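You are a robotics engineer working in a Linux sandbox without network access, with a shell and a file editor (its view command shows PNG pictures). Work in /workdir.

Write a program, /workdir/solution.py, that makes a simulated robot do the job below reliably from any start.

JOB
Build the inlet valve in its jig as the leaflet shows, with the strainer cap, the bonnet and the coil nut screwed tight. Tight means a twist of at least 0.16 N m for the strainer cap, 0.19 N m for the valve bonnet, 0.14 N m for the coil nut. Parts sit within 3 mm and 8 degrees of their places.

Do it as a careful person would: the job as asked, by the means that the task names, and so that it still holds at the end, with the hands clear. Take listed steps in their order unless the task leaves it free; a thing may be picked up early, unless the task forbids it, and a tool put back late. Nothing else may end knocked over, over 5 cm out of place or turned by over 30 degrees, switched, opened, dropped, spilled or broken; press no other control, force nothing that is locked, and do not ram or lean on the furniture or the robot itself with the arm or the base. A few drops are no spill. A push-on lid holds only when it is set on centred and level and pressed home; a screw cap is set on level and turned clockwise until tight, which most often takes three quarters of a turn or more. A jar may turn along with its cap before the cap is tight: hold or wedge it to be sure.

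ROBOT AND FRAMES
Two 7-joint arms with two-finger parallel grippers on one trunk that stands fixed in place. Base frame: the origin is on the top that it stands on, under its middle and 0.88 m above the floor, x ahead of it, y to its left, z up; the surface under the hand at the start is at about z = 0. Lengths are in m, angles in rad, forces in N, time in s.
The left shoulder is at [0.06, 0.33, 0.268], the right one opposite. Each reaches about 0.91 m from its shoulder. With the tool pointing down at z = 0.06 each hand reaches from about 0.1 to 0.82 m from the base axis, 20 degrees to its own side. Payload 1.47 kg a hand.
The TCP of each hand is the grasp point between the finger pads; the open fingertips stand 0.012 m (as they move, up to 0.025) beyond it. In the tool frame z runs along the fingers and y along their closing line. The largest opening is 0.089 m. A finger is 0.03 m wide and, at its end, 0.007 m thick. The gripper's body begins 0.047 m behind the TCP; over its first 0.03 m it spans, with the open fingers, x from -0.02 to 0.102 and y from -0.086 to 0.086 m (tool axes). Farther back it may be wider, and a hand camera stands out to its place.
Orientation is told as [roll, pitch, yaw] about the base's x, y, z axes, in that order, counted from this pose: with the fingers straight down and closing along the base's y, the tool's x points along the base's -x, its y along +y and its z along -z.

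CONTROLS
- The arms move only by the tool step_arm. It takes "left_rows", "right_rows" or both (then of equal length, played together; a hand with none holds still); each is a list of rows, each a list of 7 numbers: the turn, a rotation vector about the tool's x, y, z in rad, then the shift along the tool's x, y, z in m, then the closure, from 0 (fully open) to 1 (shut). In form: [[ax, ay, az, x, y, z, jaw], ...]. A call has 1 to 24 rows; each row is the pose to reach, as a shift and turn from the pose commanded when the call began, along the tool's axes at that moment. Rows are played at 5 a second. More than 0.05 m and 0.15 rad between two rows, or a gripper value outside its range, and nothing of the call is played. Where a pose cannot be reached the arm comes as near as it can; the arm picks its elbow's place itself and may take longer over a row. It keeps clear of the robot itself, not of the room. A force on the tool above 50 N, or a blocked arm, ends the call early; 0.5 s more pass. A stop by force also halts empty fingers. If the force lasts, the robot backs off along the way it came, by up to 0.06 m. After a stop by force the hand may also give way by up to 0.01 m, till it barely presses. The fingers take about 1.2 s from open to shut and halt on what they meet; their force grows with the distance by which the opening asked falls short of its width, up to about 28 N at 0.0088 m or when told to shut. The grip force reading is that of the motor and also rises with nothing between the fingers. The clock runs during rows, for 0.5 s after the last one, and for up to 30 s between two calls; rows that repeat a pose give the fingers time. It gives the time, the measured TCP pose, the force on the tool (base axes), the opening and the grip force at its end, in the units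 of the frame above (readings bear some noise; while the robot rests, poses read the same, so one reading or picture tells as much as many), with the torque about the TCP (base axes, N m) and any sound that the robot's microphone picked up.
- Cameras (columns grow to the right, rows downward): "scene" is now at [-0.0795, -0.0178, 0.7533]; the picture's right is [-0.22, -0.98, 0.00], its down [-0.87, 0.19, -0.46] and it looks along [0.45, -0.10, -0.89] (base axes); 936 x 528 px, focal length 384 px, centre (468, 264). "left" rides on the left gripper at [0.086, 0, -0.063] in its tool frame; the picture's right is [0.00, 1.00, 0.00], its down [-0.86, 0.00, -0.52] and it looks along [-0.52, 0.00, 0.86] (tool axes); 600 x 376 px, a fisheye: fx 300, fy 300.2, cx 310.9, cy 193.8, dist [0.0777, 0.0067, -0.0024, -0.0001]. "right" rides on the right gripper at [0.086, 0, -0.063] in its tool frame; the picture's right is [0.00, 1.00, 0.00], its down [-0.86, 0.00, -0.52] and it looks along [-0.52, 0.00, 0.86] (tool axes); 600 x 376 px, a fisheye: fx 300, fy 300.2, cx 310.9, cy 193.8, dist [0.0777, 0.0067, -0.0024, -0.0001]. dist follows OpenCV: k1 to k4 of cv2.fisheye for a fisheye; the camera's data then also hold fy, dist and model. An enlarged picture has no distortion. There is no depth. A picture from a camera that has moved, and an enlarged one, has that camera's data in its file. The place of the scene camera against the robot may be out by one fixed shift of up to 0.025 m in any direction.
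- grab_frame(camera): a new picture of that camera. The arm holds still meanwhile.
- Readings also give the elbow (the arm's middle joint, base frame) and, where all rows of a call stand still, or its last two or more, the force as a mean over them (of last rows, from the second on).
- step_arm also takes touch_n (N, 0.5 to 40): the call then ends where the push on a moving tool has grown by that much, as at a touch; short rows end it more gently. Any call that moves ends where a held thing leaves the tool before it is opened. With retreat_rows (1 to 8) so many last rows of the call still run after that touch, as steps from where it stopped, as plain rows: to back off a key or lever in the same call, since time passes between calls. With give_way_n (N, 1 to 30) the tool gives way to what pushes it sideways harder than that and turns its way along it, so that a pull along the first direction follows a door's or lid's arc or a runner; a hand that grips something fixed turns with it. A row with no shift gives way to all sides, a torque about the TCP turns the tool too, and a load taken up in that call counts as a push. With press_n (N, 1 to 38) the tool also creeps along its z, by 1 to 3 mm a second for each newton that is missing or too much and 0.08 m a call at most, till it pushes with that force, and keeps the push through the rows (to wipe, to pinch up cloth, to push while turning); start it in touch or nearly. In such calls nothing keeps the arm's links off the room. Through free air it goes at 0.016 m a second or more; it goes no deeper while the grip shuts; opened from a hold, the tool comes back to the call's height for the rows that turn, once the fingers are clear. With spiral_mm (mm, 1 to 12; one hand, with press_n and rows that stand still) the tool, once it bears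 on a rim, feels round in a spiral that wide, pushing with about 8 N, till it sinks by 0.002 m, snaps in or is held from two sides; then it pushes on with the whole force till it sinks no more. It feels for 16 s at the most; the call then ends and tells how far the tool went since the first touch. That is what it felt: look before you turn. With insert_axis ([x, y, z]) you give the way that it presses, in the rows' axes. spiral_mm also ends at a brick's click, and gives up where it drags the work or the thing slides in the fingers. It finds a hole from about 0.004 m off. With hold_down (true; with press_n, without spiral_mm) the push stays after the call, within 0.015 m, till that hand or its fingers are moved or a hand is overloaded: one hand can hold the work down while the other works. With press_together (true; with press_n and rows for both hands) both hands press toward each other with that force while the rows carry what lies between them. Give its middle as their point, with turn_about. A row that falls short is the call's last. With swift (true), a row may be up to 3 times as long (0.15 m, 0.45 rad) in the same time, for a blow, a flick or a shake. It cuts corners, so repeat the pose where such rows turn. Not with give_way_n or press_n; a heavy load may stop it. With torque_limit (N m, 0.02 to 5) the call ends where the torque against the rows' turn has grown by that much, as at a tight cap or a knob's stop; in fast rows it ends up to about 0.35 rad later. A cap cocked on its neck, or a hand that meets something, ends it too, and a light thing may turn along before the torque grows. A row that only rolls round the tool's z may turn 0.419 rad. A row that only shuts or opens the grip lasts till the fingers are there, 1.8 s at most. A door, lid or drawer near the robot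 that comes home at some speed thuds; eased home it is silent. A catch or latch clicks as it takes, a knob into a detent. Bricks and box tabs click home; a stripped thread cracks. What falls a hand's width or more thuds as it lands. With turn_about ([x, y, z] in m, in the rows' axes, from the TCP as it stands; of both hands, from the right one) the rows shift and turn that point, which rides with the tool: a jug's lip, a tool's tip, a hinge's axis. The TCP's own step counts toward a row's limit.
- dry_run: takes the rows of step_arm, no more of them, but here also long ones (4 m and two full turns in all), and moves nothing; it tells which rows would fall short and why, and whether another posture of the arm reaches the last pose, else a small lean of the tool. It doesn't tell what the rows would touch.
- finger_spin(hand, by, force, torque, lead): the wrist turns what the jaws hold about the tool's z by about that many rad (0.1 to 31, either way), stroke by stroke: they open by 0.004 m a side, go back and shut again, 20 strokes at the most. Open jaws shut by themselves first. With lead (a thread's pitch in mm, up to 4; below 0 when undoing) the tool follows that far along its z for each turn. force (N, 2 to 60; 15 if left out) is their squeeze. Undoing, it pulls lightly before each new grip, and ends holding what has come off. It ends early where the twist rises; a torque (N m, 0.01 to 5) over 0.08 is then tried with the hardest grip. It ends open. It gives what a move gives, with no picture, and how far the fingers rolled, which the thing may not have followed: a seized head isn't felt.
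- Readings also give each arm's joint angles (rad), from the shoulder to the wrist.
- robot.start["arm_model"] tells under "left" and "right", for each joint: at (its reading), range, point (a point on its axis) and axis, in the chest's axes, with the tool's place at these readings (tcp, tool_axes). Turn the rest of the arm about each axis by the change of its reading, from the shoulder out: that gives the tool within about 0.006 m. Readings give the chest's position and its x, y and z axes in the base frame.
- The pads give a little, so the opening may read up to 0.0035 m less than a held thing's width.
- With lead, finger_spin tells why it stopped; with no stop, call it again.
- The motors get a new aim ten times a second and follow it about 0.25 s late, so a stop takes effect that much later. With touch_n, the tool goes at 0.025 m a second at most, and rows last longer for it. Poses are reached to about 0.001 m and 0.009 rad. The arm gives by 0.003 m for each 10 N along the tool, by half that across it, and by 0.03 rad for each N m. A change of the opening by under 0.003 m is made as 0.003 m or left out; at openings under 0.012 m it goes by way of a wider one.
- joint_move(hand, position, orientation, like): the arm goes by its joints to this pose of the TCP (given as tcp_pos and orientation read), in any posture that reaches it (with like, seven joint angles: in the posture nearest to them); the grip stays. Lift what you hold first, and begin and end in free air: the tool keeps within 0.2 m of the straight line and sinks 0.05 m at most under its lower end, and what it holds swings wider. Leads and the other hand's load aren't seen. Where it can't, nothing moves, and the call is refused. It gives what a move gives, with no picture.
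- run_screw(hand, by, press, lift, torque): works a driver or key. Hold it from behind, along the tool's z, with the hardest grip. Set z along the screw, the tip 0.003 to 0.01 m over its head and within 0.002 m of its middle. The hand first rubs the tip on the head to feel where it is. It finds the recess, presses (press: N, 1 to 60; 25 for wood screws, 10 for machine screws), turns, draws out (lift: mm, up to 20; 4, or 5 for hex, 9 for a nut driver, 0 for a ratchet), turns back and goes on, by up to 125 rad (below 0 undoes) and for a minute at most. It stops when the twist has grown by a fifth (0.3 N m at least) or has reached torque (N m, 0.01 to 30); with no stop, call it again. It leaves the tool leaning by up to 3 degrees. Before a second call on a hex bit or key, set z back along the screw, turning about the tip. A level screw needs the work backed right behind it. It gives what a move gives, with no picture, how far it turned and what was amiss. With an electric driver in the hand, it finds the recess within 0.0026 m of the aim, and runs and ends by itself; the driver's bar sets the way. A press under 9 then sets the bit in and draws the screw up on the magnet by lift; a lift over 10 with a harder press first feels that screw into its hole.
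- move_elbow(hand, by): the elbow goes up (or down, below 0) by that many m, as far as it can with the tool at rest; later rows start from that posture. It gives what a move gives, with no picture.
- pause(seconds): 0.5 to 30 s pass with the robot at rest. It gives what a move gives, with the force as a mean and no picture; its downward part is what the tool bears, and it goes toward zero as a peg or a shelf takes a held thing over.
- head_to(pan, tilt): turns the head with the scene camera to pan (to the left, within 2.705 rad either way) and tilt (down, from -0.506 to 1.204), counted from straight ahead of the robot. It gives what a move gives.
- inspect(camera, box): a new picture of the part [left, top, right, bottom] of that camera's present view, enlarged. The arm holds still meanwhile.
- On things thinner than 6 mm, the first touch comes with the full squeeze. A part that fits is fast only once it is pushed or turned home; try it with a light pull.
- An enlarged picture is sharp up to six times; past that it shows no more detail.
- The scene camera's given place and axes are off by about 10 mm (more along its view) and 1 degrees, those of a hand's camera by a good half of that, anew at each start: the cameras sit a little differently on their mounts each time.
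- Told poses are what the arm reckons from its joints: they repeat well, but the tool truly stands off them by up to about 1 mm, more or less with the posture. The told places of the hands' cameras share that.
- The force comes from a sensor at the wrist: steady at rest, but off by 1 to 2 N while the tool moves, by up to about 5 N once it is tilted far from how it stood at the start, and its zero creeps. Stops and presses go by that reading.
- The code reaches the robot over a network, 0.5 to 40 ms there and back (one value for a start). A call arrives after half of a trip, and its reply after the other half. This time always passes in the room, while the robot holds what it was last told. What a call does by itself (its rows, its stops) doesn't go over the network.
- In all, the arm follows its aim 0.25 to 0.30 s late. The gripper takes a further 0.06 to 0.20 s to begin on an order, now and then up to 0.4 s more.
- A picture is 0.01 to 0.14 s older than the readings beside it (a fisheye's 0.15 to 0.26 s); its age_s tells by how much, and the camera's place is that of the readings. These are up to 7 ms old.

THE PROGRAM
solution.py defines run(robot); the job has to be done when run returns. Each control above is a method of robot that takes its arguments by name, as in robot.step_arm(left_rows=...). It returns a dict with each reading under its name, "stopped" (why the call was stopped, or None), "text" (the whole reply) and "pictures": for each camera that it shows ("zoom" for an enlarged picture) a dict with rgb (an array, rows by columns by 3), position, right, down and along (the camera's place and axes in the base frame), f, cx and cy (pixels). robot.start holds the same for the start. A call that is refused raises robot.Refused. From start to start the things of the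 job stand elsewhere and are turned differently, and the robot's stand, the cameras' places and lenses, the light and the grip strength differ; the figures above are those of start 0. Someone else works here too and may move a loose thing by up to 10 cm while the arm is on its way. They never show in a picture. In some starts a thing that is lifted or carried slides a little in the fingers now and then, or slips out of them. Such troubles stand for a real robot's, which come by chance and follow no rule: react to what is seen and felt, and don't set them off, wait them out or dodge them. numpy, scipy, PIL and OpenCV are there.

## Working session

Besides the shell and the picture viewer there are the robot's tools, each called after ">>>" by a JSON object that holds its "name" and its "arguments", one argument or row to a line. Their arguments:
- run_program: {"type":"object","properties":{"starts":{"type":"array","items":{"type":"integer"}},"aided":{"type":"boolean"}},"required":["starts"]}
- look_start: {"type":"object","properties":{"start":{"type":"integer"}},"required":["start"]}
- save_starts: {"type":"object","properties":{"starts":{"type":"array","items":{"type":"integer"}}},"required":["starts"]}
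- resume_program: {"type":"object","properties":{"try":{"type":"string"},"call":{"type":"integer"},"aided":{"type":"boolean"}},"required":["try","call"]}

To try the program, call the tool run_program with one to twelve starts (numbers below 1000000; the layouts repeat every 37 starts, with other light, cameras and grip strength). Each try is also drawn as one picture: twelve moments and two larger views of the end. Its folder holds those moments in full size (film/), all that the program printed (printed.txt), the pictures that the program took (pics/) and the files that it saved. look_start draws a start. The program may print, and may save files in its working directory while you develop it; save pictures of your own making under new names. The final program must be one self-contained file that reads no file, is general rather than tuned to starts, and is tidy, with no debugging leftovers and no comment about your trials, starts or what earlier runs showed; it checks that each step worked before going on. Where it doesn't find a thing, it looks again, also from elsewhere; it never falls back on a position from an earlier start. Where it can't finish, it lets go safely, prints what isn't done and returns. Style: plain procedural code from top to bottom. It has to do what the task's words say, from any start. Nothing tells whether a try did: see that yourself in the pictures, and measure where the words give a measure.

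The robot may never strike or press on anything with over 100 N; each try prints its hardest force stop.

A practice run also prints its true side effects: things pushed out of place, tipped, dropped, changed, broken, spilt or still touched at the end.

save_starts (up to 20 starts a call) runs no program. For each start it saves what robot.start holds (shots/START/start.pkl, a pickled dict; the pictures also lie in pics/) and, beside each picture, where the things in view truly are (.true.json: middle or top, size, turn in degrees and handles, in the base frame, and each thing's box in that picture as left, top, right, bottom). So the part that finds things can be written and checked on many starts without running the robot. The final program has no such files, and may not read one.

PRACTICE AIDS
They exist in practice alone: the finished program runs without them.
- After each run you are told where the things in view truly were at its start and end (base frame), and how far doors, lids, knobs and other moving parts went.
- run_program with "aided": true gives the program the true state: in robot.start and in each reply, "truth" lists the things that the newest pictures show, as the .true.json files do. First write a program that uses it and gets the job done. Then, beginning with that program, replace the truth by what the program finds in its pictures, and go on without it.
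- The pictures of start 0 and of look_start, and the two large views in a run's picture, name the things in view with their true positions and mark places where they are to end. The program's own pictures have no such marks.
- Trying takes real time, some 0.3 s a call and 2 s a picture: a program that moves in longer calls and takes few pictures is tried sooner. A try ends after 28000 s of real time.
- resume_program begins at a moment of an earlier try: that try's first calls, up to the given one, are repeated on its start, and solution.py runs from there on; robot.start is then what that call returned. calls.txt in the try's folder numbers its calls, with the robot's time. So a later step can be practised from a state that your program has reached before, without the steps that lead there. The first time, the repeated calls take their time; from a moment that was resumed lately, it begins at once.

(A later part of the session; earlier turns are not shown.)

```bash
cd /workdir; cat src/70_handling.py; cat exp/nut.py; cat exp/lib.py; cat build.py sub.py
```

```text
# ---------------------------------------------------------------- taking parts and setting them down

HOVER = 0.075  # height over a grasp from which a hand comes down
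STRAIGHT_UP = 15 * MM  # the part of that way which is vertical
ROLLS = np.arange(-30, 31, 15) * DEG  # of the jaws about a part's axis, where level jaws have little room
SLACK = 9 * MM  # by how much the fingers stand wider than a part before and after they hold it
SPOTS = [(x, y, BOARD_TOP) for x in np.arange(-0.105, 0.11, 0.035) for y in np.arange(-0.12, 0.19, 0.04)
         if x > 0.02 or y > 0.11 or (x < -0.1 and y > 0.03)]  # where either hand reaches straight down


def above(poses, height):
    """Tool poses on the way up from the given ones.

    The way is straight up at first; then it leans towards the wrist, and out from under what overhangs the bench.
    """
    if height <= STRAIGHT_UP:
        return raised(poses, height)
    overhangs = [span_block(cell.board, span) for span in FURNITURE if 0.02 < span[4] < 0.1]
    room = gaps(dots(poses[..., None, None, :3, 3] + 0.05 * UP + np.eye(3, k=-1)[:, None] * MM), overhangs).min(-1)
    way = UP - poses[..., :3, 2]
    lean = way[..., :2] / way[..., 2:] + (room[..., 1:] - room[..., :1]) / MM * (1 - room[..., :1] / 0.05).clip(0, 1)
    return frame(np.insert(lean * (height - STRAIGHT_UP), 2, height, -1)) @ poses


def finger_room(poses, width, solids, own=()):
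    """The least room for the fingers on their way down past a part's own solids to each pose, and as they shut."""
    room = gaps(carry_balls(poses, finger_balls(width)), solids).min(-1)
    for height in (0, 6 * MM, 14 * MM, 25 * MM, 40 * MM):
        wide = carry_balls(above(poses[room > 0], height), finger_balls(width + SLACK))
        room[room > 0] = np.minimum(room[room > 0], gaps(wide, [*solids, *own]).min(-1))
    return room


def nearby(solids, places, reach):
    """Those of the solids that are within reach of any of the places."""
    return solids[gaps(dots(np.reshape(places, (-1, 3))), solids) < reach]


def arm_room(hand, poses, width, solids, styles=STYLES[:1]):
    """The least room for the hand and the arm on the way down to each pose, and the posture to come down from.

    The room is -1 where a pose is out of reach.
    """
    room, starts = gaps(carry_balls(poses, hand_balls(width + SLACK)), solids).min(-1), np.zeros((len(poses), 7))
    kept = np.flatnonzero(room > 0)
    if len(kept):
        hovers, reached = postures(hand, above(poses[kept], HOVER), styles[:, None])
        angles, rooms = hovers, arm_gaps(hand, hovers, solids, padded_hand(width + SLACK)).min(-1) - 5 * MM
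        for height in (HOVER / 2, 0):
            angles, there = solve(hand, above(poses[kept], height), angles)
            rooms = np.minimum(rooms, arm_gaps(hand, angles, solids, hand_balls(width + SLACK)).min(-1))
            reached &= there & (np.abs(angles[..., 6]) < 2.9)
        rooms[~reached] = -1
        best = (shortfall(rooms, 2 * MM, 15 * MM) + contortion(hovers)).argmin(0), np.arange(len(kept))
        room[kept], starts[kept] = rooms[best], hovers[best]
    return room, starts


def contortion(angles):
    """A cost for postures in which the upper arm or the forearm is twisted."""
    return 0.08 * (angles[..., 2] ** 2 + angles[..., 4] ** 2)


def shortfall(room, least, ample):
    """A cost that grows from nothing at ample room to 1 at the least, below which it is endless."""
    return np.where(room > least, ((ample - room) / (ample - least)).clip(0) ** 2, np.inf)


def bites(name):
    """Lines along which level jaws may shut on a part: the width, the tool's yaws and the line that the pads get.

    They run across its stretches; a part that lies flat may also be taken by its ends, if only to be moved.
    """
    part, pose = PARTS[name], cell.poses[name]
    yaws = COMPASS if np.sin(tilt(pose)) < 0.05 else np.arctan2(pose[1, 2], pose[0, 2]) + np.array([0, np.pi])
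    for radius, low, high in part.grips[part.grips[:, 0] > 5 * MM]:
        yield 2 * radius, yaws, np.outer(np.arange(low + MM / 2, high, MM), UP)
    if abs(tilt(pose) - 90 * DEG) < 5 * DEG:
        for skew in np.arange(30, 180, 30) * DEG:
            width = 2 * (part.radius * abs(np.cos(skew)) + part.half * np.sin(skew))
            yield width, yaws + skew, np.zeros((8 if np.sin(skew) > 0.9 else 4, 3))


def holds(name, width, yaws, line):
    """Tool poses at which the pads cover some of a line through a part, and how much of it."""
    part, pose, tip, span = PARTS[name], cell.poses[name], fingertip(width), np.ptp(line[:, 2]) / 2
    pitches, step = np.arange(-45, 71, 15 if len(yaws) > 2 else 5) * DEG, 2 * MM + 0.04 * part.size
    tools = pointing_down(carry(pose, line).mean(0), *np.meshgrid(yaws, pitches)).reshape(-1, 1, 4, 4)
    steps = np.meshgrid(np.arange(-0.016 - span, 0.016 + span, step), 0, np.arange(-span, 0.02 + span, step) - tip)
    tools = (tools @ frame(np.stack(steps, -1).reshape(-1, 3))).reshape(-1, 4, 4)
    lowest = carry(tools, finger_balls(width)[[0, 8], :3])[..., 2].min(-1)
    sunk = pose[2, 3] - depth_below(part, pose) + 1.9 * MM - lowest
    tools = raised(tools, sunk.clip(0))[sunk < step]
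    x, _, z = np.moveaxis(carry(inverse(tools) @ pose, line), -1, 0)
    overlap = ((np.abs(x) < 13.5 * MM) & (z < tip - 1 * MM) & (z > tip - 0.03)).sum(-1) * MM
    return tools[overlap > 3.5 * MM], overlap[overlap > 3.5 * MM]


def endwise(held):
    """Whether poses in the hand are those of a part that is held by its ends."""
    return np.abs(held[..., 1, 2]) > 0.3


def grasps(name, rolls):
    """Ways to take a part as it lies, with room for the fingers: tool poses, widths and costs.

    The jaws are level, or rolled about the part's axis by the given angles.
    """
    pose, found = cell.poses[name], []
    near = nearby(obstacles(cell.hand, [name]), pose[:3, 3], 0.09)
    for width, yaws, line in bites(name):
        level, overlap = holds(name, width, yaws, line)
        for roll in rolls:
            tools = pose @ spin(roll) @ inverse(pose) @ level
            costs = shortfall(finger_room(tools, width, near, part_solids(name, pose)), 0.4 * MM, 3.5 * MM) + abs(roll)
            costs = costs + shortfall(overlap, 3 * MM, 14 * MM) + 10 * length((inverse(tools) @ pose)[:, :3, 3])
            found.append((tools, np.full(len(costs), width), costs + 0.3 * np.arccos(-tools[:, 2, 2].clip(-1))))
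    tools, widths, costs = (np.concatenate(column) for column in zip(*found))
    return tools[costs < np.inf], widths[costs < np.inf], costs[costs < np.inf]


def settings(name, held, widths, leans):
    """For each way of holding a part, the best tool pose that sets it down at one of the tilts, and its cost.

    The poses are those over the origin of a level floor. Where the hand has too little room, a part is let go a
    little over the floor or, if it has a broad foot, a little askew.
    """
    part = PARTS[name]
    upright = np.where(endwise(held), 90 * DEG, np.arctan2(held[:, 0, 2], -held[:, 2, 2]))
    askew = 0.55 * np.arctan2(part.grips[part.grips[:, 1].argmin(), 0], part.half)
    options = [(lean * side, 0) for lean in leans for side in (-1, 1)]
    options += [(share * askew, 2 * share ** 2) for share in np.linspace(-1, 1, 7) if 0 in leans and askew > 13 * DEG]
    pitches = (upright + np.array(options)[:, :1] + np.pi) % (2 * np.pi) - np.pi
    tools = pointing_down((0, 0, 0), 0, pitches)
    tools = frame(depth_below(part, tools @ held)[..., None] * UP - (tools @ held)[..., :3, 3]) @ tools
    fingers, body = np.zeros((2, *pitches.shape))
    for width in np.unique(widths):
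        for room, balls in ((fingers, finger_balls(width)[[0, 8]]), (body, hand_balls(width + SLACK))):
            room[:, widths == width] = (tools[:, widths == width, 2] @ np.c_[balls[:, :3], np.ones(len(balls))].T
                                        - balls[:, 3]).min(-1)
    fall = (1 * MM - np.minimum(fingers, body)).clip(0)
    costs = 0.3 * np.abs(pitches) + np.array(options)[:, 1:] + (fall / (2.5 * MM)) ** 2
    costs += shortfall(fingers + fall, 0.9 * MM, 4 * MM) + shortfall(body + fall, 0.9 * MM, 15 * MM)
    costs[(fall > 8 * MM) | (endwise(held) & (np.abs(pitches) > 0.1))] = np.inf
    return raised(tools, fall)[costs.argmin(0), np.arange(len(held))], costs.min(0)


def places_for(hand, name, setting, held, width):
    """Tool poses that set a part down on free spots of the board, and their costs."""
    solids = obstacles(hand, [name])
    tools = (frame(carry(cell.board, np.array(SPOTS)))[:, None] @ spin(COMPASS) @ setting).reshape(-1, 4, 4)
    near = nearby(solids[2:], tools[::len(COMPASS), :3, 3], 0.1)
    costs = shortfall(gaps(carry_balls(tools @ held, part_balls(PARTS[name])[::3]), near).min(-1), 12 * MM, 35 * MM)
    tools, costs = tools[costs < np.inf], costs[costs < np.inf]
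    costs = costs + shortfall(finger_room(tools, width, near), 4 * MM, 12 * MM)
    costs = costs + shortfall(arm_room(hand, tools, width, solids[2:])[0], 5 * MM, 30 * MM)
    return tools[costs < np.inf], costs[costs < np.inf]


def mistrust(hand, tools):
    """A cost for grasps that are like one that has failed."""
    return sum(2.0 * (length((tools - failed.grasp)[:, :3].swapaxes(1, 2)) @ [1, 0, 1, 10] < 0.45)
               for failed in cell.failed if failed.hand == hand)


def moves(name, leans, rolls=(0.0,)):
    """Ways to take a part and set it down on the board at one of the tilts; the best first."""
    pose, picks, found = cell.poses[name], [], []
    tools, widths, costs = grasps(name, rolls)
    if not len(tools):
        return []
    held = inverse(tools) @ pose
    setting, setting_costs = settings(name, held, widths, leans)
    costs = costs + setting_costs
    ranks = costs.argsort()[:np.isfinite(costs).sum()]
    kinds = np.c_[tools[ranks, :3, 2], tools[ranks, :3, 0], widths[ranks]].round(2) + 0.0
    ranks = ranks[np.unique(kinds, axis=0, return_index=True)[1]]
    for hand in HANDS:
        for width in np.unique(widths[ranks]):
            alike = ranks[widths[ranks] == width]
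            room, starts = arm_room(hand, tools[alike], width, obstacles(hand, [name]), STYLES)
            totals = costs[alike] + shortfall(room, 2 * MM, 15 * MM) + contortion(starts) + mistrust(hand, tools[alike])
            picks += [(totals[row] + 0.1 * (hand != cell.hand), hand, alike[row], starts[row])
                      for row in np.flatnonzero(totals < np.inf)]
    for total, hand, best, start in sorted(picks, key=lambda row: row[0])[:16]:
        if not found or total + 0.3 < min(move.cost for move in found):
            places, place_costs = places_for(hand, name, setting[best], held[best], widths[best])
            rests = places @ held[best]
            rests[:, 2, 3] = BOARD_TOP + depth_below(PARTS[name], rests)
            found += [SimpleNamespace(name=name, hand=hand, grasp=tools[best], width=widths[best], posture=start,
                                      leans=leans, rest=rest,
                                      cost=total + cost + length(rest[:3, 3] - pose[:3, 3]))
                      for rest, cost in zip(rests, place_costs)]
    return sorted(found, key=lambda move: move.cost)


def sight(name, shot, reach=8 * MM):
    """Corrects where a part stands by one picture; tells whether the picture bears it out."""
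    part, poses = PARTS[name], cell.poses[name][None]
    shot.screens = [(PARTS[other], cell.poses[other]) for other in cell.fitted if other != name]
    poses = np.r_[poses, slide(part, poses, [study(shot, part.pixel)], int(reach / part.pixel))[0]]
    for pixel in (part.size / 30, part.size / 60):
        views = [study(shot, pixel)]
        poses = np.concatenate([slide(part, pose[None], views, 4)[0] for pose in poses])
    poses = refine(part, poses, views, leeway([3 * MM, 3 * MM, FIXED], [FIXED, FIXED, 2 * DEG]))
    scores = scored(part, poses, views)
    if scores.max() > 0.6:
        cell.poses[name] = poses[scores.argmax()]
    return scores.max() > 0.6


def glance(hand, name):
    """Looks at a part from where the hand is; tells whether it is about where it was."""
    order("pause", seconds=0.5)
    return sight(name, photograph(hand, cell.poses[name][:3, 3], 1.5 * PARTS[name].size + 0.015))


def fit_held(shot, held):
    """The poses between the fingers that suit a picture best, if the part has stayed and if it has moved; and scores.

    The pads let a part slide and swing only along them; one picture tells little about the distance from the camera.
    """
    part, place, axes = PARTS[held.name], held.pose[:3, 3], held.pose[:3, :3]
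    stayed = frame(place + np.outer(np.arange(-3, 4) * MM, unit(place - cell.mount[held.hand][:3, 3])), axes)
    swings, slides = (grid.reshape(-1, 1) for grid in np.meshgrid(np.arange(-32, 33, 4) * DEG, np.arange(-14, 15) * MM))
    moved = frame(place + slides * UP, turn(swings * [0, 1, 0]) @ axes)
    middling, fine = [study(shot, part.size / 30)], [study(shot, part.size / 60)]
    moved = moved[np.argsort(-scored(part, moved, middling))[:8]]
    for views in (middling, fine):
        stayed = refine(part, stayed, views, leeway([0.1 * MM, FIXED, 0.1 * MM], [FIXED, 0.2 * DEG, FIXED]), (1.5,))
        moved = refine(part, moved, views, leeway([1 * MM, FIXED, 2 * MM], [FIXED, 5 * DEG, FIXED]))
    scores = [scored(part, poses, fine) for poses in (stayed, moved)]
    return stayed[scores[0].argmax()], moved[scores[1].argmax()], scores[0].max(), scores[1].max()


def squashing(hand, share):
    """The tool pose for a picture in tool axes, in which a soft part looks squashed to a share of its width."""
    mount, scale = cell.mount[hand], np.array([1, share, 1])
    return frame(mount[:3, 3] / scale, scale[:, None] * mount[:3, :3]) @ inverse(mount)


def has_slid():
    """Looks at the part in the hand; tells whether it has moved there, and then takes note of how it sits."""
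    held = cell.held
    if not holding():
        raise Trouble(f"the {held.name} has slipped out of the fingers")
    if endwise(held.pose):
        return False
    shot = photograph(held.hand, (tool(held.hand) @ held.pose)[:3, 3], PARTS[held.name].size + 0.015)
    shot.tool = squashing(held.hand, min((opening(held.hand) + 0.5 * MM) / held.width, 1))
    stayed, moved, stayed_score, moved_score = fit_held(shot, held)
    if moved_score < stayed_score + 0.12:
        return False
    place, pads = held.pose[:3, 3], frame((fingertip(held.width) - 5 * MM) * UP)
    swung = pads @ frame(axes=moved[:3, :3] @ held.pose[:3, :3].T) @ inverse(pads) @ held.pose
    across = np.cross(place - cell.mount[held.hand][:3, 3], [0, 1, 0])
    held.pose = raised(swung, (place + (moved - stayed - swung)[:3, 3]) @ across / across[2])
    return True


def holding():
    return cell.held is not None and opening(cell.held.hand) > 0.35 * cell.held.width


def rise(hand):
    """Takes a hand up from where it holds or held a part; gives the reason if it was stopped."""
    heights = (4 * MM, 9 * MM, STRAIGHT_UP, 0.025, 0.04, 0.055, HOVER, HOVER)
    return play(hand, np.array([above(cell.aim[hand], height) for height in heights]))


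def grip(move):
    """Comes down on a part and shuts the fingers on it."""
    name, hand, width, held = move.name, move.hand, move.width, inverse(move.grasp) @ cell.poses[move.name]
    take_turn(hand)
    set_fingers(hand, width + SLACK)
    cell.failed.append(move)
    if not travel(hand, above(move.grasp, HOVER), move.posture):
        raise Trouble(f"the {hand} arm finds no clear way to the {name}")
    if not glance(hand, name):
        raise Trouble(f"the {name} isn't where it was")
    grasp = cell.poses[name] @ inverse(held)
    stopped = glide(hand, above(grasp, STRAIGHT_UP), 5 * MM, touch_n=5) or glide(hand, grasp, 3 * MM, touch_n=5)
    if length(tool(hand)[:3, 3] - grasp[:3, 3]) > 2.5 * MM:
        raise Trouble(f"the fingers don't get down to the {name}")
    if stopped:
        glide(hand, raised(tool(hand), 1 * MM))
    held = inverse(tool(hand)) @ cell.poses[name]
    held[1, 3] = 0
    set_fingers(hand, 0)
    if endwise(held):
        width = max(opening(hand), 10 * MM)  # it may have turned as the jaws shut
    if not 0.45 * width < opening(hand) < width + 2 * MM:
        raise Trouble(f"the fingers didn't shut on the {name}")
    cell.held = SimpleNamespace(hand=hand, name=name, pose=held, width=width)
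    del cell.poses[name]


def pick(move):
    """Takes a part and lifts it."""
    grip(move)
    if rise(move.hand) or not holding():
        raise Trouble(f"the {move.name} didn't come up with the hand")
    cell.failed.pop()


def lower(hand, goal, beyond=4 * MM):
    """Lowers what a hand holds to a pose and on until it touches; gives how far above the pose it stopped."""
    if not glide(hand, raised(goal, 6 * MM), 2 * MM, touch_n=4):
        glide(hand, raised(goal, -beyond), 1 * MM, touch_n=3)
    return tool(hand)[2, 3] - goal[2, 3]


def release():
    """Opens the fingers and lifts the hand clear."""
    held, cell.held = cell.held, None
    cell.poses[held.name] = tool(held.hand) @ held.pose
    set_fingers(held.hand, held.width + SLACK)
    rise(held.hand)


def set_down(leans, near):
    """Sets the part in the hand down on the board at one of the tilts, as nearly in a given pose as there is room."""
    held, taken = cell.held, []
    for _ in range(6):
        setting, cost = settings(held.name, held.pose[None], np.array([held.width]), leans)
        if cost[0] == np.inf:
            setting = settings(held.name, held.pose[None], np.array([held.width]), np.arange(0, 181, 10) * DEG)[0]
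        places, costs = places_for(held.hand, held.name, setting[0], held.pose, held.width)
        rests = places @ held.pose
        costs = costs + length((rests - near)[:, :3].swapaxes(1, 2)) @ [0.3, 0, 5, 10]
        costs = costs + sum(100 * (length(rests[:, :3, 3] - spot) < 0.06) for spot in taken)
        best = go_to_best(held.hand, above(places, HOVER), costs) if len(places) else None
        if best is None:
            break
        order("pause", seconds=0.5)
        if has_slid():
            continue
        early = glide(held.hand, above(places[best], STRAIGHT_UP), 5 * MM, touch_n=5) or lower(held.hand, places[best]) > 8 * MM
        if taken or not early:  # an early touch at two spots means that the part hangs lower than it seems
            release()
            return
        taken.append(rests[best, :3, 3])
        rise(held.hand)
    raise Trouble(f"there is no room to set the {held.name} down")
def resumed(key):
    name='coil nut'
    held, part, (base, _, _, twist) = cell.held, PARTS[name], STEPS[name]
    hand, top = held.hand, max(cell.poses[other][2, 3] + PARTS[other].half for other in cell.fitted)
    lift = max(max(top + 0.02, 0.075) - seat(name)[2, 3] + part.half, 0.04)
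    go_to_best(hand, raised(seat(name) @ spin(COMPASS) @ inverse(held.pose), lift) @ frame([-0.04, 0, 0]), 0)
    glance(hand, base)
    aim = frame(seat(name)[:3, 3], cell.aim[hand][:3, :3])
    glide(hand, raised(aim @ frame(-held.pose[:3, 3]), lift))
    for r,a in [(0,0)]+[(r,a) for r in (0.7,1.2,1.7,2.4) for a in (0,90,180,270)]:
        for mode in ('give',):
            goal = aim @ frame(polar(r*MM,a*DEG,0) - held.pose[:3, 3])
            glide(hand, raised(goal, 0.018))
            h = lower(hand, goal); p0=tool(hand)[:3,3]-seat(name)[:3,3]; t0=cell.reading['t']
            if h>9.3*MM:
                if mode=='give': st=play(hand,np.array([cell.aim[hand]]*10),press_n=7,give_way_n=1.5)
                else: st=play(hand,np.array([cell.aim[hand]]*3),press_n=8,spiral_mm=3)
                say('RES',r,a,mode,'h %.1f -> %.1f'%(h*1e3,(tool(hand)[2,3]-goal[2,3])*1e3),p0[:2]*1e3,(tool(hand)[:2,3]-seat(name)[:2,3])*1e3,'tilt %.1f'%(180-tilt(tool(hand))/DEG),'dt %.1f'%(cell.reading['t']-t0),st,cell.reading[hand+'_contact_force'])
            else: say('RES',r,a,'h %.1f'%(h*1e3),p0[:2]*1e3)
            if glide(hand, raised(cell.aim[hand], 0.012),2*MM,touch_n=2.5): say('RES stuck'); return
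            if not holding(): say('RES lost'); return
            if h<=9.3*MM: break
    glide(hand, raised(aim @ frame(-held.pose[:3, 3]), lift)); has_slid()
import pickle, time, base64, zlib, traceback
JM=[]; SHOTS=[]; TT={}; TAG=['']; CK={}
np.set_printoptions(suppress=True,linewidth=170,precision=4)
LOG=[]
def say(*a): LOG.append(f"[{cell.reading['t']:6.1f}] "+' '.join(map(str,a)))
_print=print
def print(*a): say('PRINT',*a); _print(*a)
def desc(P): return f"({P[0,3]*1e3:.1f},{P[1,3]*1e3:.1f},{P[2,3]*1e3:.1f}) tilt {tilt(P)/DEG:.1f} az {np.arctan2(P[1,2],P[0,2])/DEG:.0f}"
def pitch_of(T): return np.arctan2(T[2,0],-T[2,2])/DEG
_photo=photograph
def photograph(hand,target,radius):
    s=_photo(hand,target,radius)
    SHOTS.append(SimpleNamespace(**{**vars(s),'rgb':cv2.imencode('.jpg',s.rgb,[1,97,cv2.IMWRITE_JPEG_SAMPLING_FACTOR,cv2.IMWRITE_JPEG_SAMPLING_FACTOR_444])[1],'views':{},'tag':TAG[0],'target':np.array(target),'width':opening(hand),
        't':cell.reading['t'],'held':cell.held and SimpleNamespace(**vars(cell.held)),'poses':dict(cell.poses),'fitted':list(cell.fitted),'truth':dict(TT)}))
    return s
_order=order
def order(control,**k):
    q0=joints(k['hand']) if control=='joint_move' else None
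    try: r=_order(control,**k)
    except cell.robot.Refused as e:
        say('    REFUSED',control,str(e)[:60],q0,np.round(k.get('like',[]),2)); JM.append((cell.reading['t'],k.get('hand'),q0,k.get('like'),None)); raise
    if q0 is not None:
        q1=joints(k['hand']); JM.append((cell.reading['t'],k['hand'],q0,k['like'],q1))
        if np.abs(q1-k['like']).max()>0.2: say('    POSTURE',k['hand'],q0.round(2),'like',np.round(k['like'],2),'got',q1.round(2))
    tr=r.get('truth') or []
    for t in (tr['things'] if isinstance(tr,dict) else tr): TT[t['name']]=t
    odd=[x for x in r if x not in KEYS and not any(w in x for w in('mean force','joints allow','times; it has','stopped in row'))]
    h=k.get('hand') or ('left' if 'left_rows' in k else 'right' if 'right_rows' in k else cell.hand)
    st=r.get('stopped')
    if st or odd or control=='finger_spin' or 'press_n' in k:
        say('   ',control,{a:b for a,b in k.items() if 'rows' not in a and a not in('like','position','orientation','hand')},'->',st and st.replace("the force on the tool changed by as much as was asked; the commanded pose now lies on the row's line, as far along as the tool got",'TOUCH'),{x:r[x] for x in odd if x not in str(st)} or '','xyz',(tool(h)[:3,3]*1e3).round(1),'F',r.get(h+'_contact_force'),'T',r.get(h+'_wrist_torque'),'w %.1f'%(opening(h)*1e3))
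    if VERBOSE and control in VERBOSE: say(r['text'])
    return r
VERBOSE=[]
KEYS={'stopped','text','t','chest position','chest axes','head pan, tilt','pictures','arm_model','truth'}|{h+'_'+k for h in HANDS for k in('tcp_pos','orientation','contact_force','wrist_torque','grip_width','gripper_force','joint angles','elbow')}
def wrap(fn,before=None,after=None):
    f=globals()[fn]
    def g(*a,**k):
        if before: before(*a,**k)
        r=f(*a,**k)
        if after: after(r,*a,**k)
        return r
    globals()[fn]=g
def checkpoint(name):
    st={k:v for k,v in vars(cell).items() if k!='robot'}
    st['reading']={k:v for k,v in cell.reading.items() if k not in('pictures','text')}
    s=cell.robot.start
    start={'arm_model':s['arm_model'],'chest position':s['chest position'],'pictures':{h:{**s['pictures'][h],'rgb':np.zeros(s['pictures'][h]['rgb'].shape[:2]+(0,))} for h in HANDS}}
    CK[name+'@%.1f'%cell.reading['t']]=pickle.dumps((st,start))
def save():
    checkpoint('end'); pickle.dump(JM,open('jm.pkl','wb'))
    open('log.txt','w').write('\n'.join(LOG)+'\n')
    pickle.dump(SHOTS,open('shots.pkl','wb')); pickle.dump(TT,open('truth.pkl','wb')); pickle.dump(CK,open('ck.pkl','wb'))
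    pickle.dump((cell.board,cell.leaflet,cell.mount,cell.wood,cell.poses),open('cal.pkl','wb'))
def tagged(t): TAG[0]=t
def err(name):
    if name in TT and name in cell.poses: return 'truth '+str(np.array(TT[name]['centre'])*1e3)+' tilt '+str(TT[name]['tilt'])
    return ''
wrap('find_bench',lambda: tagged('bench'))
wrap('survey',lambda s: (tagged('tile'),say('survey',s)))
wrap('measure',lambda n,p: tagged('m:'+n),lambda r,n,p: say('measure',n,desc(cell.poses[n]) if r else ('NOT at',p),err(n)))
wrap('put_in',lambda n,a: (CUR.__setitem__(0,n),checkpoint(n),say('=====' if not a else '--again',n)))
wrap('grip',lambda m: (tagged('p:'+m.name),say('pick',m.hand,m.name,'pitch %.0f w %.1f cost %.2f'%(pitch_of(m.grasp),m.width*1e3,m.cost),m.posture.round(1))),lambda r,m: say('  picked w %.1f grip %.1f'%(opening(m.hand)*1e3,cell.reading[m.hand+'_gripper_force']),'held',cell.held.pose[:3,3]*1e3,'F',cell.reading[m.hand+'_contact_force']))
wrap('set_down',lambda l,n: (tagged('s:'+cell.held.name),say('set_down',desc(n))))
wrap('release',lambda: say('  release pitch %.0f'%pitch_of(tool(cell.hand)),desc(tool(cell.hand)@cell.held.pose)))
wrap('look_at_seat',lambda n: tagged('c:'+n))
def seatsay(r,n,shots):
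    d=inverse(seat(n))@r[0]
    say('  seated? d',(r[0][:3,3]-seat(n)[:3,3]).round(4)*1e3,'tilt %.1f yaw %.1f score %.2f'%(tilt(d)/DEG,np.arctan2(d[1,0],d[0,0])/DEG,r[1]),err(n),TT.get(n,{}).get('yaw'))
wrap('fit_seated',None,seatsay)
def heldsay(r,shot,held):
    d=r[1][:3,3]-r[0][:3,3]; a=turn_vector(r[1][:3,:3]@held.pose[:3,:3].T)[1]/DEG
    say('  in hand dx %.1f dz %.1f swing %.1f score %.2f %.2f'%(d[0]*1e3,d[2]*1e3,a,r[2],r[3]),'SLID' if r[3]>r[2]+0.12 else '')
wrap('fit_held',None,heldsay)
wrap('insert',lambda n: (checkpoint('insert '+n),tagged('i:'+n)))
wrap('lower',None,lambda r,*a,**k: say('  lowered, above goal by %.1f'%(r*1e3)))
wrap('screw_on',lambda n: checkpoint('screw '+n))
wrap('recover',lambda: checkpoint('recover '+CUR[0]))
CUR=['']
_sight=sight
def sight(name,shot,*a):
    P=cell.poses[name]; r=_sight(name,shot,*a)
    say('  sight',name,r,'moved',(cell.poses[name]-P)[:3,3]*1e3,err(name)); return r
class Proxy:
    def __init__(s,robot,start): s._r=robot; s.start={**robot.start,**start}
    def __getattr__(s,k): return getattr(s._r,k)
def restore(robot):
    st,start=pickle.loads(zlib.decompress(base64.b64decode(RESUME[1])))
    vars(cell).update(st); cell.robot=Proxy(robot,start)
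RESUME=None
_run=run
def run(robot):
    t0=time.time()
    try:
        if RESUME: restore(robot); resumed(RESUME[0])
        else: _run(robot)
    except Exception: say(traceback.format_exc()); _print('EXC',traceback.format_exc().strip().split('\n')[-1])
    finally:
        save(); print('real',round(time.time()-t0),'cpu',round(time.process_time()),'MB',__import__('resource').getrusage(0).ru_maxrss//1024)
def resumed(key):
    name=key.split('@')[0]
    if name not in STEPS:
        what,name=name.split(' ',1); CUR[0]=name
        if what=='recover': works(recover); works(locate,name); works(put_in,name,True) or works(recover)
        else:
            if what=='insert': insert(name)
            screw_on(name) if STEPS[name][3] else release()
            accept(name)
        if not unfitted(): check_coil()
    build_valve(); park(cell.hand); print(unfitted())
import sys,glob
s=''.join(open(f).read() for f in sorted(glob.glob('/workdir/src/*.py')))
for f in sys.argv[1:]: s+='\n'+open(f).read()
open('/workdir/solution.py','w').write(s.rstrip()+'\n')
def sub(f,a,b):
    import glob
    f=glob.glob(f'/workdir/src/{f}*.py')[0] if f[0].isdigit() else f
    s=open(f).read(); assert s.count(a)==1,(f,a,s.count(a)); open(f,'w').write(s.replace(a,b))
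def redef(f,name,new):
    import glob,re
    f=glob.glob(f'/workdir/src/{f}*.py')[0]; s=open(f).read(); a=s.index(f'def {name}(')
    m=re.search(r'\n\n\n(?=\S)',s[a:]); b=a+m.start()+1 if m else len(s)
    open(f,'w').write(s[:a]+new.strip('\n')+'\n'+s[b:])
```

```bash
cd /workdir; cp -r src src_ctx9; cat src/10_head.py src/20_parts.py src/30_room.py
```

```text
"""Builds the inlet valve in its jig, part by part, in the order of the leaflet.

All parts are bodies of revolution. They are found and measured by fitting their outlines to
pictures of the hand cameras, stood upright on the kit board where they lie or lean, taken from
above and put into their seats by feel. Poses are 4 x 4 matrices, lengths are in metres.
"""
from types import SimpleNamespace

import cv2
import numpy as np
from scipy.optimize import least_squares
from scipy.spatial.transform import Rotation

MM = 0.001
DEG = np.pi / 180
UP = np.array([0.0, 0.0, 1.0])
HANDS = ("right", "left")

cell = SimpleNamespace()  # what is known of the robot and the bench; filled in by run()


class Trouble(Exception):
    """A step didn't work; the text says what was seen or felt."""


# ---------------------------------------------------------------- frames

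def turn(vector):
    """Rotation matrices of rotation vectors."""
    vector = np.asarray(vector, float)
    return Rotation.from_rotvec(vector.reshape(-1, 3)).as_matrix().reshape(vector.shape + (3,))


def turn_vector(axes):
    """Rotation vectors of rotation matrices."""
    return Rotation.from_matrix(axes.reshape(-1, 3, 3)).as_rotvec().reshape(axes.shape[:-1])


def frame(place=(0, 0, 0), axes=np.eye(3)):
    """Poses from places and axes."""
    place = np.asarray(place, float)
    pose = np.zeros(np.broadcast_shapes(place.shape[:-1], axes.shape[:-2]) + (4, 4))
    pose[..., :3, :3], pose[..., :3, 3], pose[..., 3, 3] = axes, place, 1
    return pose


def spin(angle):
    """Poses turned about z."""
    return frame(axes=turn(np.multiply.outer(angle, UP)))


def nudge(step):
    """The pose of a shift (first three numbers) and a rotation vector (last three)."""
    return frame(step[..., :3], turn(step[..., 3:6]))


def inverse(pose):
    return np.linalg.inv(pose)


def carry(pose, points):
    """Points (n x 3) as they lie once their frame is at each of the poses."""
    return points @ np.swapaxes(pose[..., :3, :3], -1, -2) + pose[..., None, :3, 3]


def raised(pose, height):
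    return frame(np.multiply.outer(height, UP)) @ pose


def length(vector):
    return np.linalg.norm(vector, axis=-1)


def unit(vector):
    return vector / (length(vector)[..., None] + 1e-12)


def along(place, axis):
    """The pose at a place whose z runs along an axis, by the least turn from upright."""
    axis = unit(np.asarray(axis, float))
    hinge = unit(np.cross(UP, axis) + [1e-9, 0, 0])
    return frame(place, turn(hinge * np.arccos(np.clip(axis[..., 2:], -1, 1))))


def tilt(pose):
    """The angle between a pose's z and the vertical."""
    return np.arccos(np.clip(pose[..., 2, 2], -1, 1))


def between(start, end, shares):
    """Poses on the straight way from one pose to another."""
    step = inverse(start) @ end
    return start @ nudge(np.multiply.outer(shares, np.r_[step[:3, 3], turn_vector(step[:3, :3])]))



# ---------------------------------------------------------------- parts

# Colour of each finish and its spread, as logarithms of red/green, blue/green and brightness
# against the wood of the kit board.
FINISHES = {
    "brass": ((0.06, -0.40, -0.20), (0.12, 0.14, 0.80)),
    "steel": ((-0.10, 0.17, -0.10), (0.10, 0.18, 0.90)),
    "white": ((-0.13, 0.22, 0.30), (0.07, 0.10, 0.35)),
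    "black": ((-0.14, 0.26, -1.15), (0.08, 0.14, 0.40)),
    "red": ((0.48, 0.15, -0.80), (0.14, 0.12, 0.50)),
    "blue": ((-0.50, 0.68, -0.45), (0.15, 0.15, 0.50)),
}


def polar(radius, angle, height):
    return np.stack(np.broadcast_arrays(radius * np.cos(angle), radius * np.sin(angle), height), -1)


def revolved(section, grips=(), rests=(), marks=(), ribs=(), spacing=2.0):
    """A body of revolution as sample points about its middle, from measures in mm above its foot.

    section: the corners of its half cross-section, anticlockwise: radius, height and, where it
    changes, the finish from there on. grips: radius and heights of the stretches that may be
    gripped. rests: tilts in degrees at which it rests other than upright. marks: straight edges that
    tell how it is turned. ribs: radius and height of further circular edges.
    """
    corners = np.array([corner[:2] for corner in section], float)
    half = corners[:, 1].max() / 2
    corners[:, 1] -= half
    size = np.hypot(corners[:, 0].max(), half)
    edges, flanks, skin = [], [], []
    for radius, height in np.r_[corners, np.reshape(ribs, (-1, 2)) - [0, half]]:
        angles = np.linspace(0, 2 * np.pi, int(2 * np.pi * radius / spacing), endpoint=False)
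        edges += zip(polar(radius, angles, height), polar(1, angles + np.pi / 2, 0))
    plain = len(edges)
    for start, end in np.reshape(marks, (-1, 2, 3)) - half * UP:
        edges += [(start + share * (end - start), unit(end - start)) for share in np.linspace(0.1, 0.9, 5)]
    for corner, start, end in zip(section, corners, np.roll(corners, -1, 0)):
        if len(corner) > 2:
            finish = list(FINISHES).index(corner[2])
        width, normal = length(end - start), unit(end - start)[::-1] * [1, -1]
        count = round(width / spacing) if abs(normal[0]) > 0.2 and start[0] + end[0] else 0
        flanks += [(*(start + (end - start) * (step + 0.5) / count), *normal) for step in range(count)]
        count = int(np.pi * (start[0] + end[0]) * width / (2 * spacing) ** 2)
        skin += [(*(start + (end - start) * (step + 0.5) / count), *normal, 2.4 * step, finish)
                 for step in range(count)]
    inside = np.zeros((1600, 600), np.uint8)
    cv2.fillPoly(inside, [np.int32(corners * 10 + [0, 800])], 1)
    return SimpleNamespace(
        corners=corners * MM, half=half * MM, radius=corners[:, 0].max() * MM, spacing=spacing * MM,
        inside=cv2.erode(inside, np.ones((5, 5))), edges=np.array(edges) * [[MM], [1]],
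        flanks=np.array(flanks) * [MM, MM, 1, 1], skin=np.array(skin) * [MM, MM, 1, 1, 1, 1],
        grips=(np.reshape(grips, (-1, 3)) - [0, half, half]) * MM, rests=np.array(rests) * DEG, marks=len(edges) - plain,
        size=size * MM, pixel=size * MM / (28 if len(ribs) else 15))


def sheet(*corners, patches=()):
    """A flat thing as points on the straight edges between its corners, and on patches of a finish."""
    edges = [(np.add(start, share * np.subtract(end, start)), unit(np.subtract(end, start)))
             for start, end in zip(corners, corners[1:])
             for share in np.arange(0.005, 1, 0.01 / length(np.subtract(end, start)))]
    skin = [(np.hypot(x, y), z, 0, 1, np.arctan2(y, x), list(FINISHES).index(finish)) for x, y, z, finish in patches]
    return SimpleNamespace(edges=np.array(edges), flanks=np.zeros((0, 4)), skin=np.reshape(skin, (-1, 6)),
                           radius=0, half=0, spacing=1, inside=np.zeros((1, 1)))


BOARD = sheet((0.14, 0.24, 0), (-0.14, 0.24, 0), (-0.14, -0.24, 0), (0.14, -0.24, 0), (0.14, 0.24, 0))
LEAFLET = sheet((0.02, 0.21, 0.055), (0, 0.21, 0), (0, -0.21, 0), (0.02, -0.21, 0.055),
                patches=[(x, y, z, finish) for y in np.linspace(-0.2, 0.2, 21)
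                         for x, z, finish in ((0.003, 0.008, "white"), (-0.012, 0, "black"))])

TERMINAL_EDGES = [((x, y * side, 23.2), (to_x, to_y * side, 23.2)) for side in (-1, 1)
                  for x, y, to_x, to_y in ((21.5, 3, 29, 3), (29, 3, 29, 9), (20, 9, 29, 9))]
LABEL_EDGES = [polar(21.2, np.array(angles) * DEG, np.array(heights)) for angles, heights in
               [((start, start + 20), (height, height)) for start in range(130, 230, 20) for height in (7, 27.3)]
               + [((angle, angle), (7, 27.3)) for angle in (130, 230)]]

PARTS = {
    "mesh strainer": revolved(
        [(0, 0, "white"), (6.65, 0), (7.6, 1), (7.6, 4), (7.1, 4, "steel"), (7.1, 32, "white"), (7.6, 32),
         (7.6, 35), (6.65, 36), (0, 36)],
        grips=[(7.6, 0, 36)], rests=[90], spacing=1.5),
    "strainer cap": revolved(
        [(11.8, 0, "brass"), (15.8, 0), (15.8, 22.7), (14.4, 24), (0, 24), (0, 21), (11.8, 21)],
        grips=[(16, 0, 24)], rests=[90, 180]),
    "valve diaphragm": revolved(
        [(0, 0, "red"), (15, 0), (16, 1), (16, 3.6), (15.6, 4), (9.2, 4, "white"), (9.2, 19.6), (8.8, 20),
         (7.8, 20), (6.8, 19), (6.8, 4, "red"), (0, 4)],
        grips=[(9.2, 4, 20), (16, 0, 4)], rests=[113, 180]),
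    "valve plunger": revolved(
        [(0, 0, "steel"), (5.5, 0), (6.5, 1), (6.5, 33.5), (6, 34), (3.5, 34), (3.5, 41), (2.5, 42), (0, 42)],
        grips=[(6.5, 0, 34), (3.5, 34, 42)], rests=[90, 180], spacing=1.2),
    "plunger spring": revolved(
        [(4.6, 0, "steel"), (5.9, 0), (5.9, 16), (4.6, 16)],
        grips=[(6, 0, 16)], rests=[90], ribs=[(5.9, height) for height in np.arange(1.6, 15, 1.6)], spacing=1.2),
    "valve bonnet": revolved(
        [(21, 0, "brass"), (24.7, 0), (24.7, 21.1), (24, 22), (9, 22, "steel"), (9, 56.8), (8, 57.8), (4, 57.8),
         (4, 69), (3, 71), (0, 71), (0, 55, "black"), (7, 55), (7, 20, "brass"), (9, 18), (20.3, 18), (20.3, 0.7)],
        grips=[(25, 0, 22), (9, 22, 58), (4, 58, 71)], rests=[113, 90], spacing=2.5),
    "solenoid coil": revolved(
        [(10, 0, "black"), (19.6, 0), (21, 1.4), (21, 34.6), (19.6, 36), (10, 36), (9.6, 35.5), (9.6, 0.5)],
        grips=[(21, 0, 36)], rests=[90, 180], marks=TERMINAL_EDGES + LABEL_EDGES, spacing=2.5),
    "coil nut": revolved(
        [(4.3, 0, "blue"), (8, 0), (8, 4), (13.8, 4), (13.8, 13.2), (13.1, 14), (4.3, 14)],
        grips=[(14, 4, 14), (8, 0, 4)], rests=[90, 180], spacing=1.5),
    "large port": revolved(
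        [(0, 23, "brass"), (0, 0), (24, 0), (24, 27.4), (23.4, 28), (20, 28), (20, 34.4), (19.4, 35), (17.7, 35),
         (16.8, 33.8), (16.8, 23)],
        grips=[(24, 0, 28), (20, 28, 35)]),
    "small port": revolved(
        [(0, 10, "brass"), (0, 0), (15, 0), (15, 27.4), (14.4, 28), (11.2, 28), (11.2, 34.4), (10.6, 35),
         (9.2, 35), (8.4, 34), (8.4, 10)],
        grips=[(15, 0, 28), (11.2, 28, 35)], spacing=1.5),
}


def within(part, points):
    """Which points lie inside a part; all in its own axes."""
    x, y, z = np.moveaxis(points, -1, 0)
    return part.inside[np.int32(z * 1e4 + 800).clip(0, 1599), np.int32(np.hypot(x, y) * 1e4).clip(0, 599)] > 0


def unhidden(part, points, eyes):
    """Which points of a part aren't hidden by the part itself; all in its own axes."""
    reach = np.arange(0.8 * MM, 2 * max(part.radius, part.half), 0.7 * part.spacing, dtype=np.float32)
    lines = np.float32(points)[..., None] + np.float32(unit(eyes - points))[..., None] * reach
    return ~within(part, np.swapaxes(lines, -1, -2)).any(-1)


def unscreened(points, view):
    """Which points aren't hidden behind the board's edge, or behind the parts that screen a view."""
    eye = view.pose[:3, 3]
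    sunk = (BOARD_TOP - points[..., 2:]).clip(0)
    clear = (sunk[..., 0] < 2 * MM) | (ground(points + (eye - points) * sunk / (eye - points)[..., 2:]) == 0)
    for part, pose in view.screens:
        clear &= unhidden(part, carry(inverse(pose), points), carry(inverse(pose), eye[None]))
    return clear


def outline(part, poses, view):
    """Points on the edges of a part as seen in a view: points, directions and which are in sight."""
    eyes = carry(inverse(poses), view.pose[None, :3, 3])
    radius, height, out, up = np.tile(part.flanks, (2, 1)).T
    cosine = (radius - (eyes[..., 2] - height) * up / out) / (length(eyes[..., :2]) + 1e-9)
    angle = np.arctan2(eyes[..., 1], eyes[..., 0])
    angle = angle + np.arccos(cosine.clip(-1, 1)) * np.repeat([1, -1], len(part.flanks))
    fixed = np.broadcast_to(part.edges, poses.shape[:-2] + part.edges.shape)
    points = np.concatenate([polar(radius, angle, height), fixed[..., 0, :]], -2)
    ways = np.concatenate([polar(-up, angle, out), fixed[..., 1, :]], -2)
    seen = unhidden(part, points, eyes)
    seen[..., :len(radius)] &= np.abs(cosine) < 1
    points = carry(poses, points)
    return points, ways @ np.swapaxes(poses[..., :3, :3], -1, -2), seen & (not part.half or unscreened(points, view))


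def surface(part, poses, view):
    """Points on the faces of a part, and how squarely each is seen in a view."""
    eyes = carry(inverse(poses), view.pose[None, :3, 3])
    radius, height, out, up, angle, _ = part.skin.T
    points = polar(radius, angle, height)
    facing = (polar(out, angle, up) * unit(eyes - points)).sum(-1).clip(0) * unhidden(part, points, eyes)
    points = carry(poses, points)
    return points, facing * (not part.half or unscreened(points, view))

# ---------------------------------------------------------------- solids and clearance

BOARD_HALF = np.array([0.14, 0.24])
BOARD_TOP = 0.012

# Fixed things, as spans of x, y and z from the middle of the kit board.
FLOORS = [
    (-0.140, 0.140, -0.240, 0.240, -0.050, 0.012),  # kit board
    (-1.000, 1.000, -1.500, 1.500, -0.050, 0.000),  # bench
]
JIG = [
    (-0.047, -0.023, -0.078, 0.079, 0.000, 0.039),  # pipe of the valve body
    (-0.067, -0.003, -0.041, 0.020, 0.000, 0.023),  # rails beside it
    (-0.063, -0.007, -0.087, -0.056, 0.000, 0.031),  # blocks at its ends
    (-0.063, -0.007, 0.056, 0.088, 0.000, 0.031),
]
FURNITURE = [
    (-0.112, 0.160, 0.283, 0.640, 0.050, 0.110),  # carton
    (-0.112, 0.300, 0.390, 0.640, 0.000, 0.060),  # frame under the carton
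    (0.021, 0.082, -0.450, -0.285, 0.193, 0.470),  # control box
    (0.035, 0.200, -0.470, -0.385, 0.470, 0.530),  # its cable
    (0.002, 0.030, -0.430, -0.303, 0.222, 0.385),  # its knobs
    (0.030, 0.100, -0.395, -0.325, 0.000, 0.200),  # its post
    (-0.062, 0.450, -0.312, -0.290, 0.030, 0.056),  # water pipe
    (0.015, 0.045, -0.315, -0.285, 0.000, 0.062),  # its clamp
    (-0.075, -0.025, -0.480, -0.300, 0.000, 0.072),  # water valve
    (-0.135, -0.050, -0.367, -0.343, 0.055, 0.076),  # its lever
    (-0.045, 0.450, -0.900, -0.465, 0.000, 0.700),  # humidifier
    (-0.092, -0.040, -0.535, -0.500, 0.190, 0.370),  # its handle
]

# Balls on the forearm, from the wrist: share of the way to the elbow, shifts along the axes of the
# forearm, the elbow and the wrist, and radius.
FOREARM = np.array([
    (0, 0, 0, 0.03, 0.05), (0, 0, 0, -0.01, 0.05), (0, 0, 0, -0.05, 0.05), (0, -0.05, 0, -0.048, 0.05),
    (0, -0.10, 0, -0.032, 0.052), (0, -0.14, 0, -0.005, 0.054), (0, -0.19, 0, 0, 0.054), (0, -0.25, 0, 0, 0.058),
    (0, -0.26, -0.055, 0, 0.058), (1, 0, -0.05, 0, 0.07), (1, 0, 0.02, 0, 0.07)])

HOLDERS = [(-0.060, 0.190, 0.012, 0.022), (0.081, 0.041, 0.012, 0.022), (0.082, -0.029, 0.004, 0.022)]


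def block(pose, half, rounded=False):
    """A box, or a cylinder along z, as one row: inverse pose, half sizes, kind."""
    return np.r_[inverse(pose)[:3].ravel(), half, rounded]


def span_block(pose, span):
    low, high = np.array(span[::2]), np.array(span[1::2])
    return block(pose @ frame((low + high) / 2), (high - low) / 2)


def rod(start, end, radius):
    start, end = np.asarray(start, float), np.asarray(end, float)
    return block(along((start + end) / 2, end - start), [radius, radius, length(end - start) / 2], True)


def gaps(balls, solids):
    """The least distance from each set of balls (... x n x 4) to each solid."""
    solids = np.asarray(solids, np.float32)
    if balls.ndim > 2 and len(balls) > 1 and balls.size * len(solids) > 4e5:
        return np.concatenate([gaps(half, solids) for half in np.array_split(balls, 2)])
    to_solid = solids[:, :12].reshape(-1, 4)
    points = balls[..., :3].astype(np.float32)
    local = np.abs(points @ to_solid[:, :3].T + to_solid[:, 3])
    x, y, z = local[..., 0::3], local[..., 1::3], local[..., 2::3] - solids[:, 14]
    rounded = solids[:, 15] > 0
    x, y = np.where(rounded, np.hypot(x, y), x) - solids[:, 12], np.where(rounded, -1, y - solids[:, 13])
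    outside = np.sqrt(np.maximum(x, 0) ** 2 + np.maximum(y, 0) ** 2 + np.maximum(z, 0) ** 2)
    inside = np.minimum(np.maximum(np.maximum(x, y), z), 0)
    return (outside + inside - balls[..., 3:]).min(-2)


def dots(points):
    """Points as balls of no size."""
    return np.insert(points, 3, 0, -1)


def carry_balls(pose, balls):
    points = carry(pose, balls[:, :3])
    return np.concatenate([points, np.broadcast_to(balls[:, 3:], points.shape[:-1] + (1,))], -1)


def fingertip(opening):
    """How far the fingertips stand beyond the TCP."""
    return np.sqrt(0.055 ** 2 - (opening / 2 - 0.0089) ** 2) - 0.0296


def finger_balls(opening):
    """Points on the two fingers, in tool axes."""
    layers = [(back, out) for back in (0, 3, 7, 11, 15, 20, 25, 30, 35, 41) for out in (0, 7 if back < 11 else 14)]
    return np.array([(x * MM, side * (opening / 2 + out * MM), fingertip(opening) - back * MM, 0)
                     for side in (-1, 1) for back, out in layers
                     for x in np.linspace(-15, 15, 9 if back == 0 else 3)])


def hand_balls(opening):
    """Balls that cover the hand behind its fingers, with room to spare, in tool axes."""
    y, z = opening / 2 / MM, fingertip(opening) / MM
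    knuckles = [(x, side * (y + out), z - back, 13) for side in (-1, 1) for x in (-6, 6)
                for out, back in ((10, 46), (23, 59), (37, 72), (24, 90))]
    body = [(x, y, -58, 15) for x in (-14, 0, 14) for y in (-40, -20, 0, 20, 40)]
    body += [(0, y, z, 36) for y in (-24, 0, 24) for z in (-90, -122)]
    body += [(-45, y, z, 17) for y in (-7, 7) for z in (-95, -112)]
    camera = [(92, 0, -72, 26), (70, 0, -95, 16), (50, 0, -112, 16)]
    wrist = [(0, 0, -160, 54), (0, 0, -190, 48), (0, 0, -225, 48), (0, 0, -255, 50)]
    return np.array(knuckles + body + camera + wrist) * MM


def padded_hand(opening):
    """Balls that cover the fingers and the hand, with the room that they need in free air."""
    return np.r_[finger_balls(opening)[::4] + [0, 0, 0, 6 * MM], hand_balls(opening)]


def link_balls(points, axes):
    """Balls that cover the wrist joint, forearm and elbow, from the joints' points and axes."""
    axes = axes * axes[..., :1, 2:]  # one arm is the mirror image of the other
    basis = np.stack([points[..., 3, :] - points[..., 5, :], axes[..., 4, :], axes[..., 3, :], axes[..., 5, :]], -2)
    centres = points[..., 5:6, :] + FOREARM[:, :4] @ basis
    return np.concatenate([centres, np.broadcast_to(FOREARM[:, 4:], centres.shape[:-1] + (1,))], -1)


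def part_solids(name, pose):
    solids = [block(pose @ frame((low + high) / 2 * UP), [radius, radius, (high - low) / 2], True)
              for radius, low, high in PARTS[name].grips]
    return solids + [span_block(pose, np.array([19, 29, -9, 9, 4, 6]) * MM)] * bool(PARTS[name].marks)


def part_balls(part):
    """Points on the edges and faces of a part."""
    return dots(np.r_[part.edges[::5, 0], polar(part.skin[::4, 0], part.skin[::4, 4], part.skin[::4, 1])])


def body_solids():
    """The mast, the columns that the arms stand on and the shoulders, with the room that the robot keeps from them."""
    solids = [rod((0, 0, 0), (0, 0, 0.8), 0.06)]
    for hand in HANDS:
        shoulder = np.add(cell.robot.start["arm_model"][hand]["point"][0], cell.robot.start["chest position"])
        solids += [rod(shoulder * [1, 1, 0], shoulder, 0.083), rod(shoulder - 0.07 * UP, shoulder + 0.06 * UP, 0.08)]
    return solids


def waiting_arm_solids(hand):
    """An arm that waits while the other one works."""
    pose, points, axes = chain(hand, cell.parked[hand])
    return [rod(points[1] - 0.11 * axes[1], points[1] + 0.11 * axes[1], 0.07), rod(points[0], points[2], 0.08),
            rod(points[2], points[5], 0.12), rod(points[5], points[6], 0.09),
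            span_block(pose, (-0.06, 0.11, -0.09, 0.09, -0.3, 0.025))]


def room_solids():
    """The fixed things around the board, and the leaflet; for what isn't found yet, the space it may be in."""
    if cell.board is None:
        return [span_block(frame(), (0.1, 1.0, -1.0, 0.7, 0, 0.24))]
    solids = [span_block(cell.board, span) for span in FLOORS + JIG + FURNITURE]
    solids += [rod(*carry(cell.board, np.array([[x, y, 0], [x, y, top]])), radius)
               for x, y, radius, top in HOLDERS]
    if cell.leaflet is None:
        return solids + [span_block(cell.board, (0.15, 0.6, -0.4, 0.4, 0, 0.27))]
    lean = frame(axes=turn([0, 20 * DEG, 0]))
    return solids + [span_block(cell.leaflet @ lean, (0, 0.05, -0.22, 0.22, 0, 0.29))]


def obstacles(hand, skip=()):
    """All that a hand has to keep clear of, less the named parts."""
    solids = room_solids() + body_solids() + waiting_arm_solids(other_hand(hand))
    for name, pose in cell.poses.items():
        if name not in skip:
            solids += part_solids(name, pose)
    return np.array(solids)


def airspace(hand):
    """The obstacles for moves through free air, with the layer in which loose parts may lie unseen."""
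    return np.vstack([obstacles(hand), span_block(frame(), (-1, 1, -1.5, 1.5, 0, 0.058))])
```

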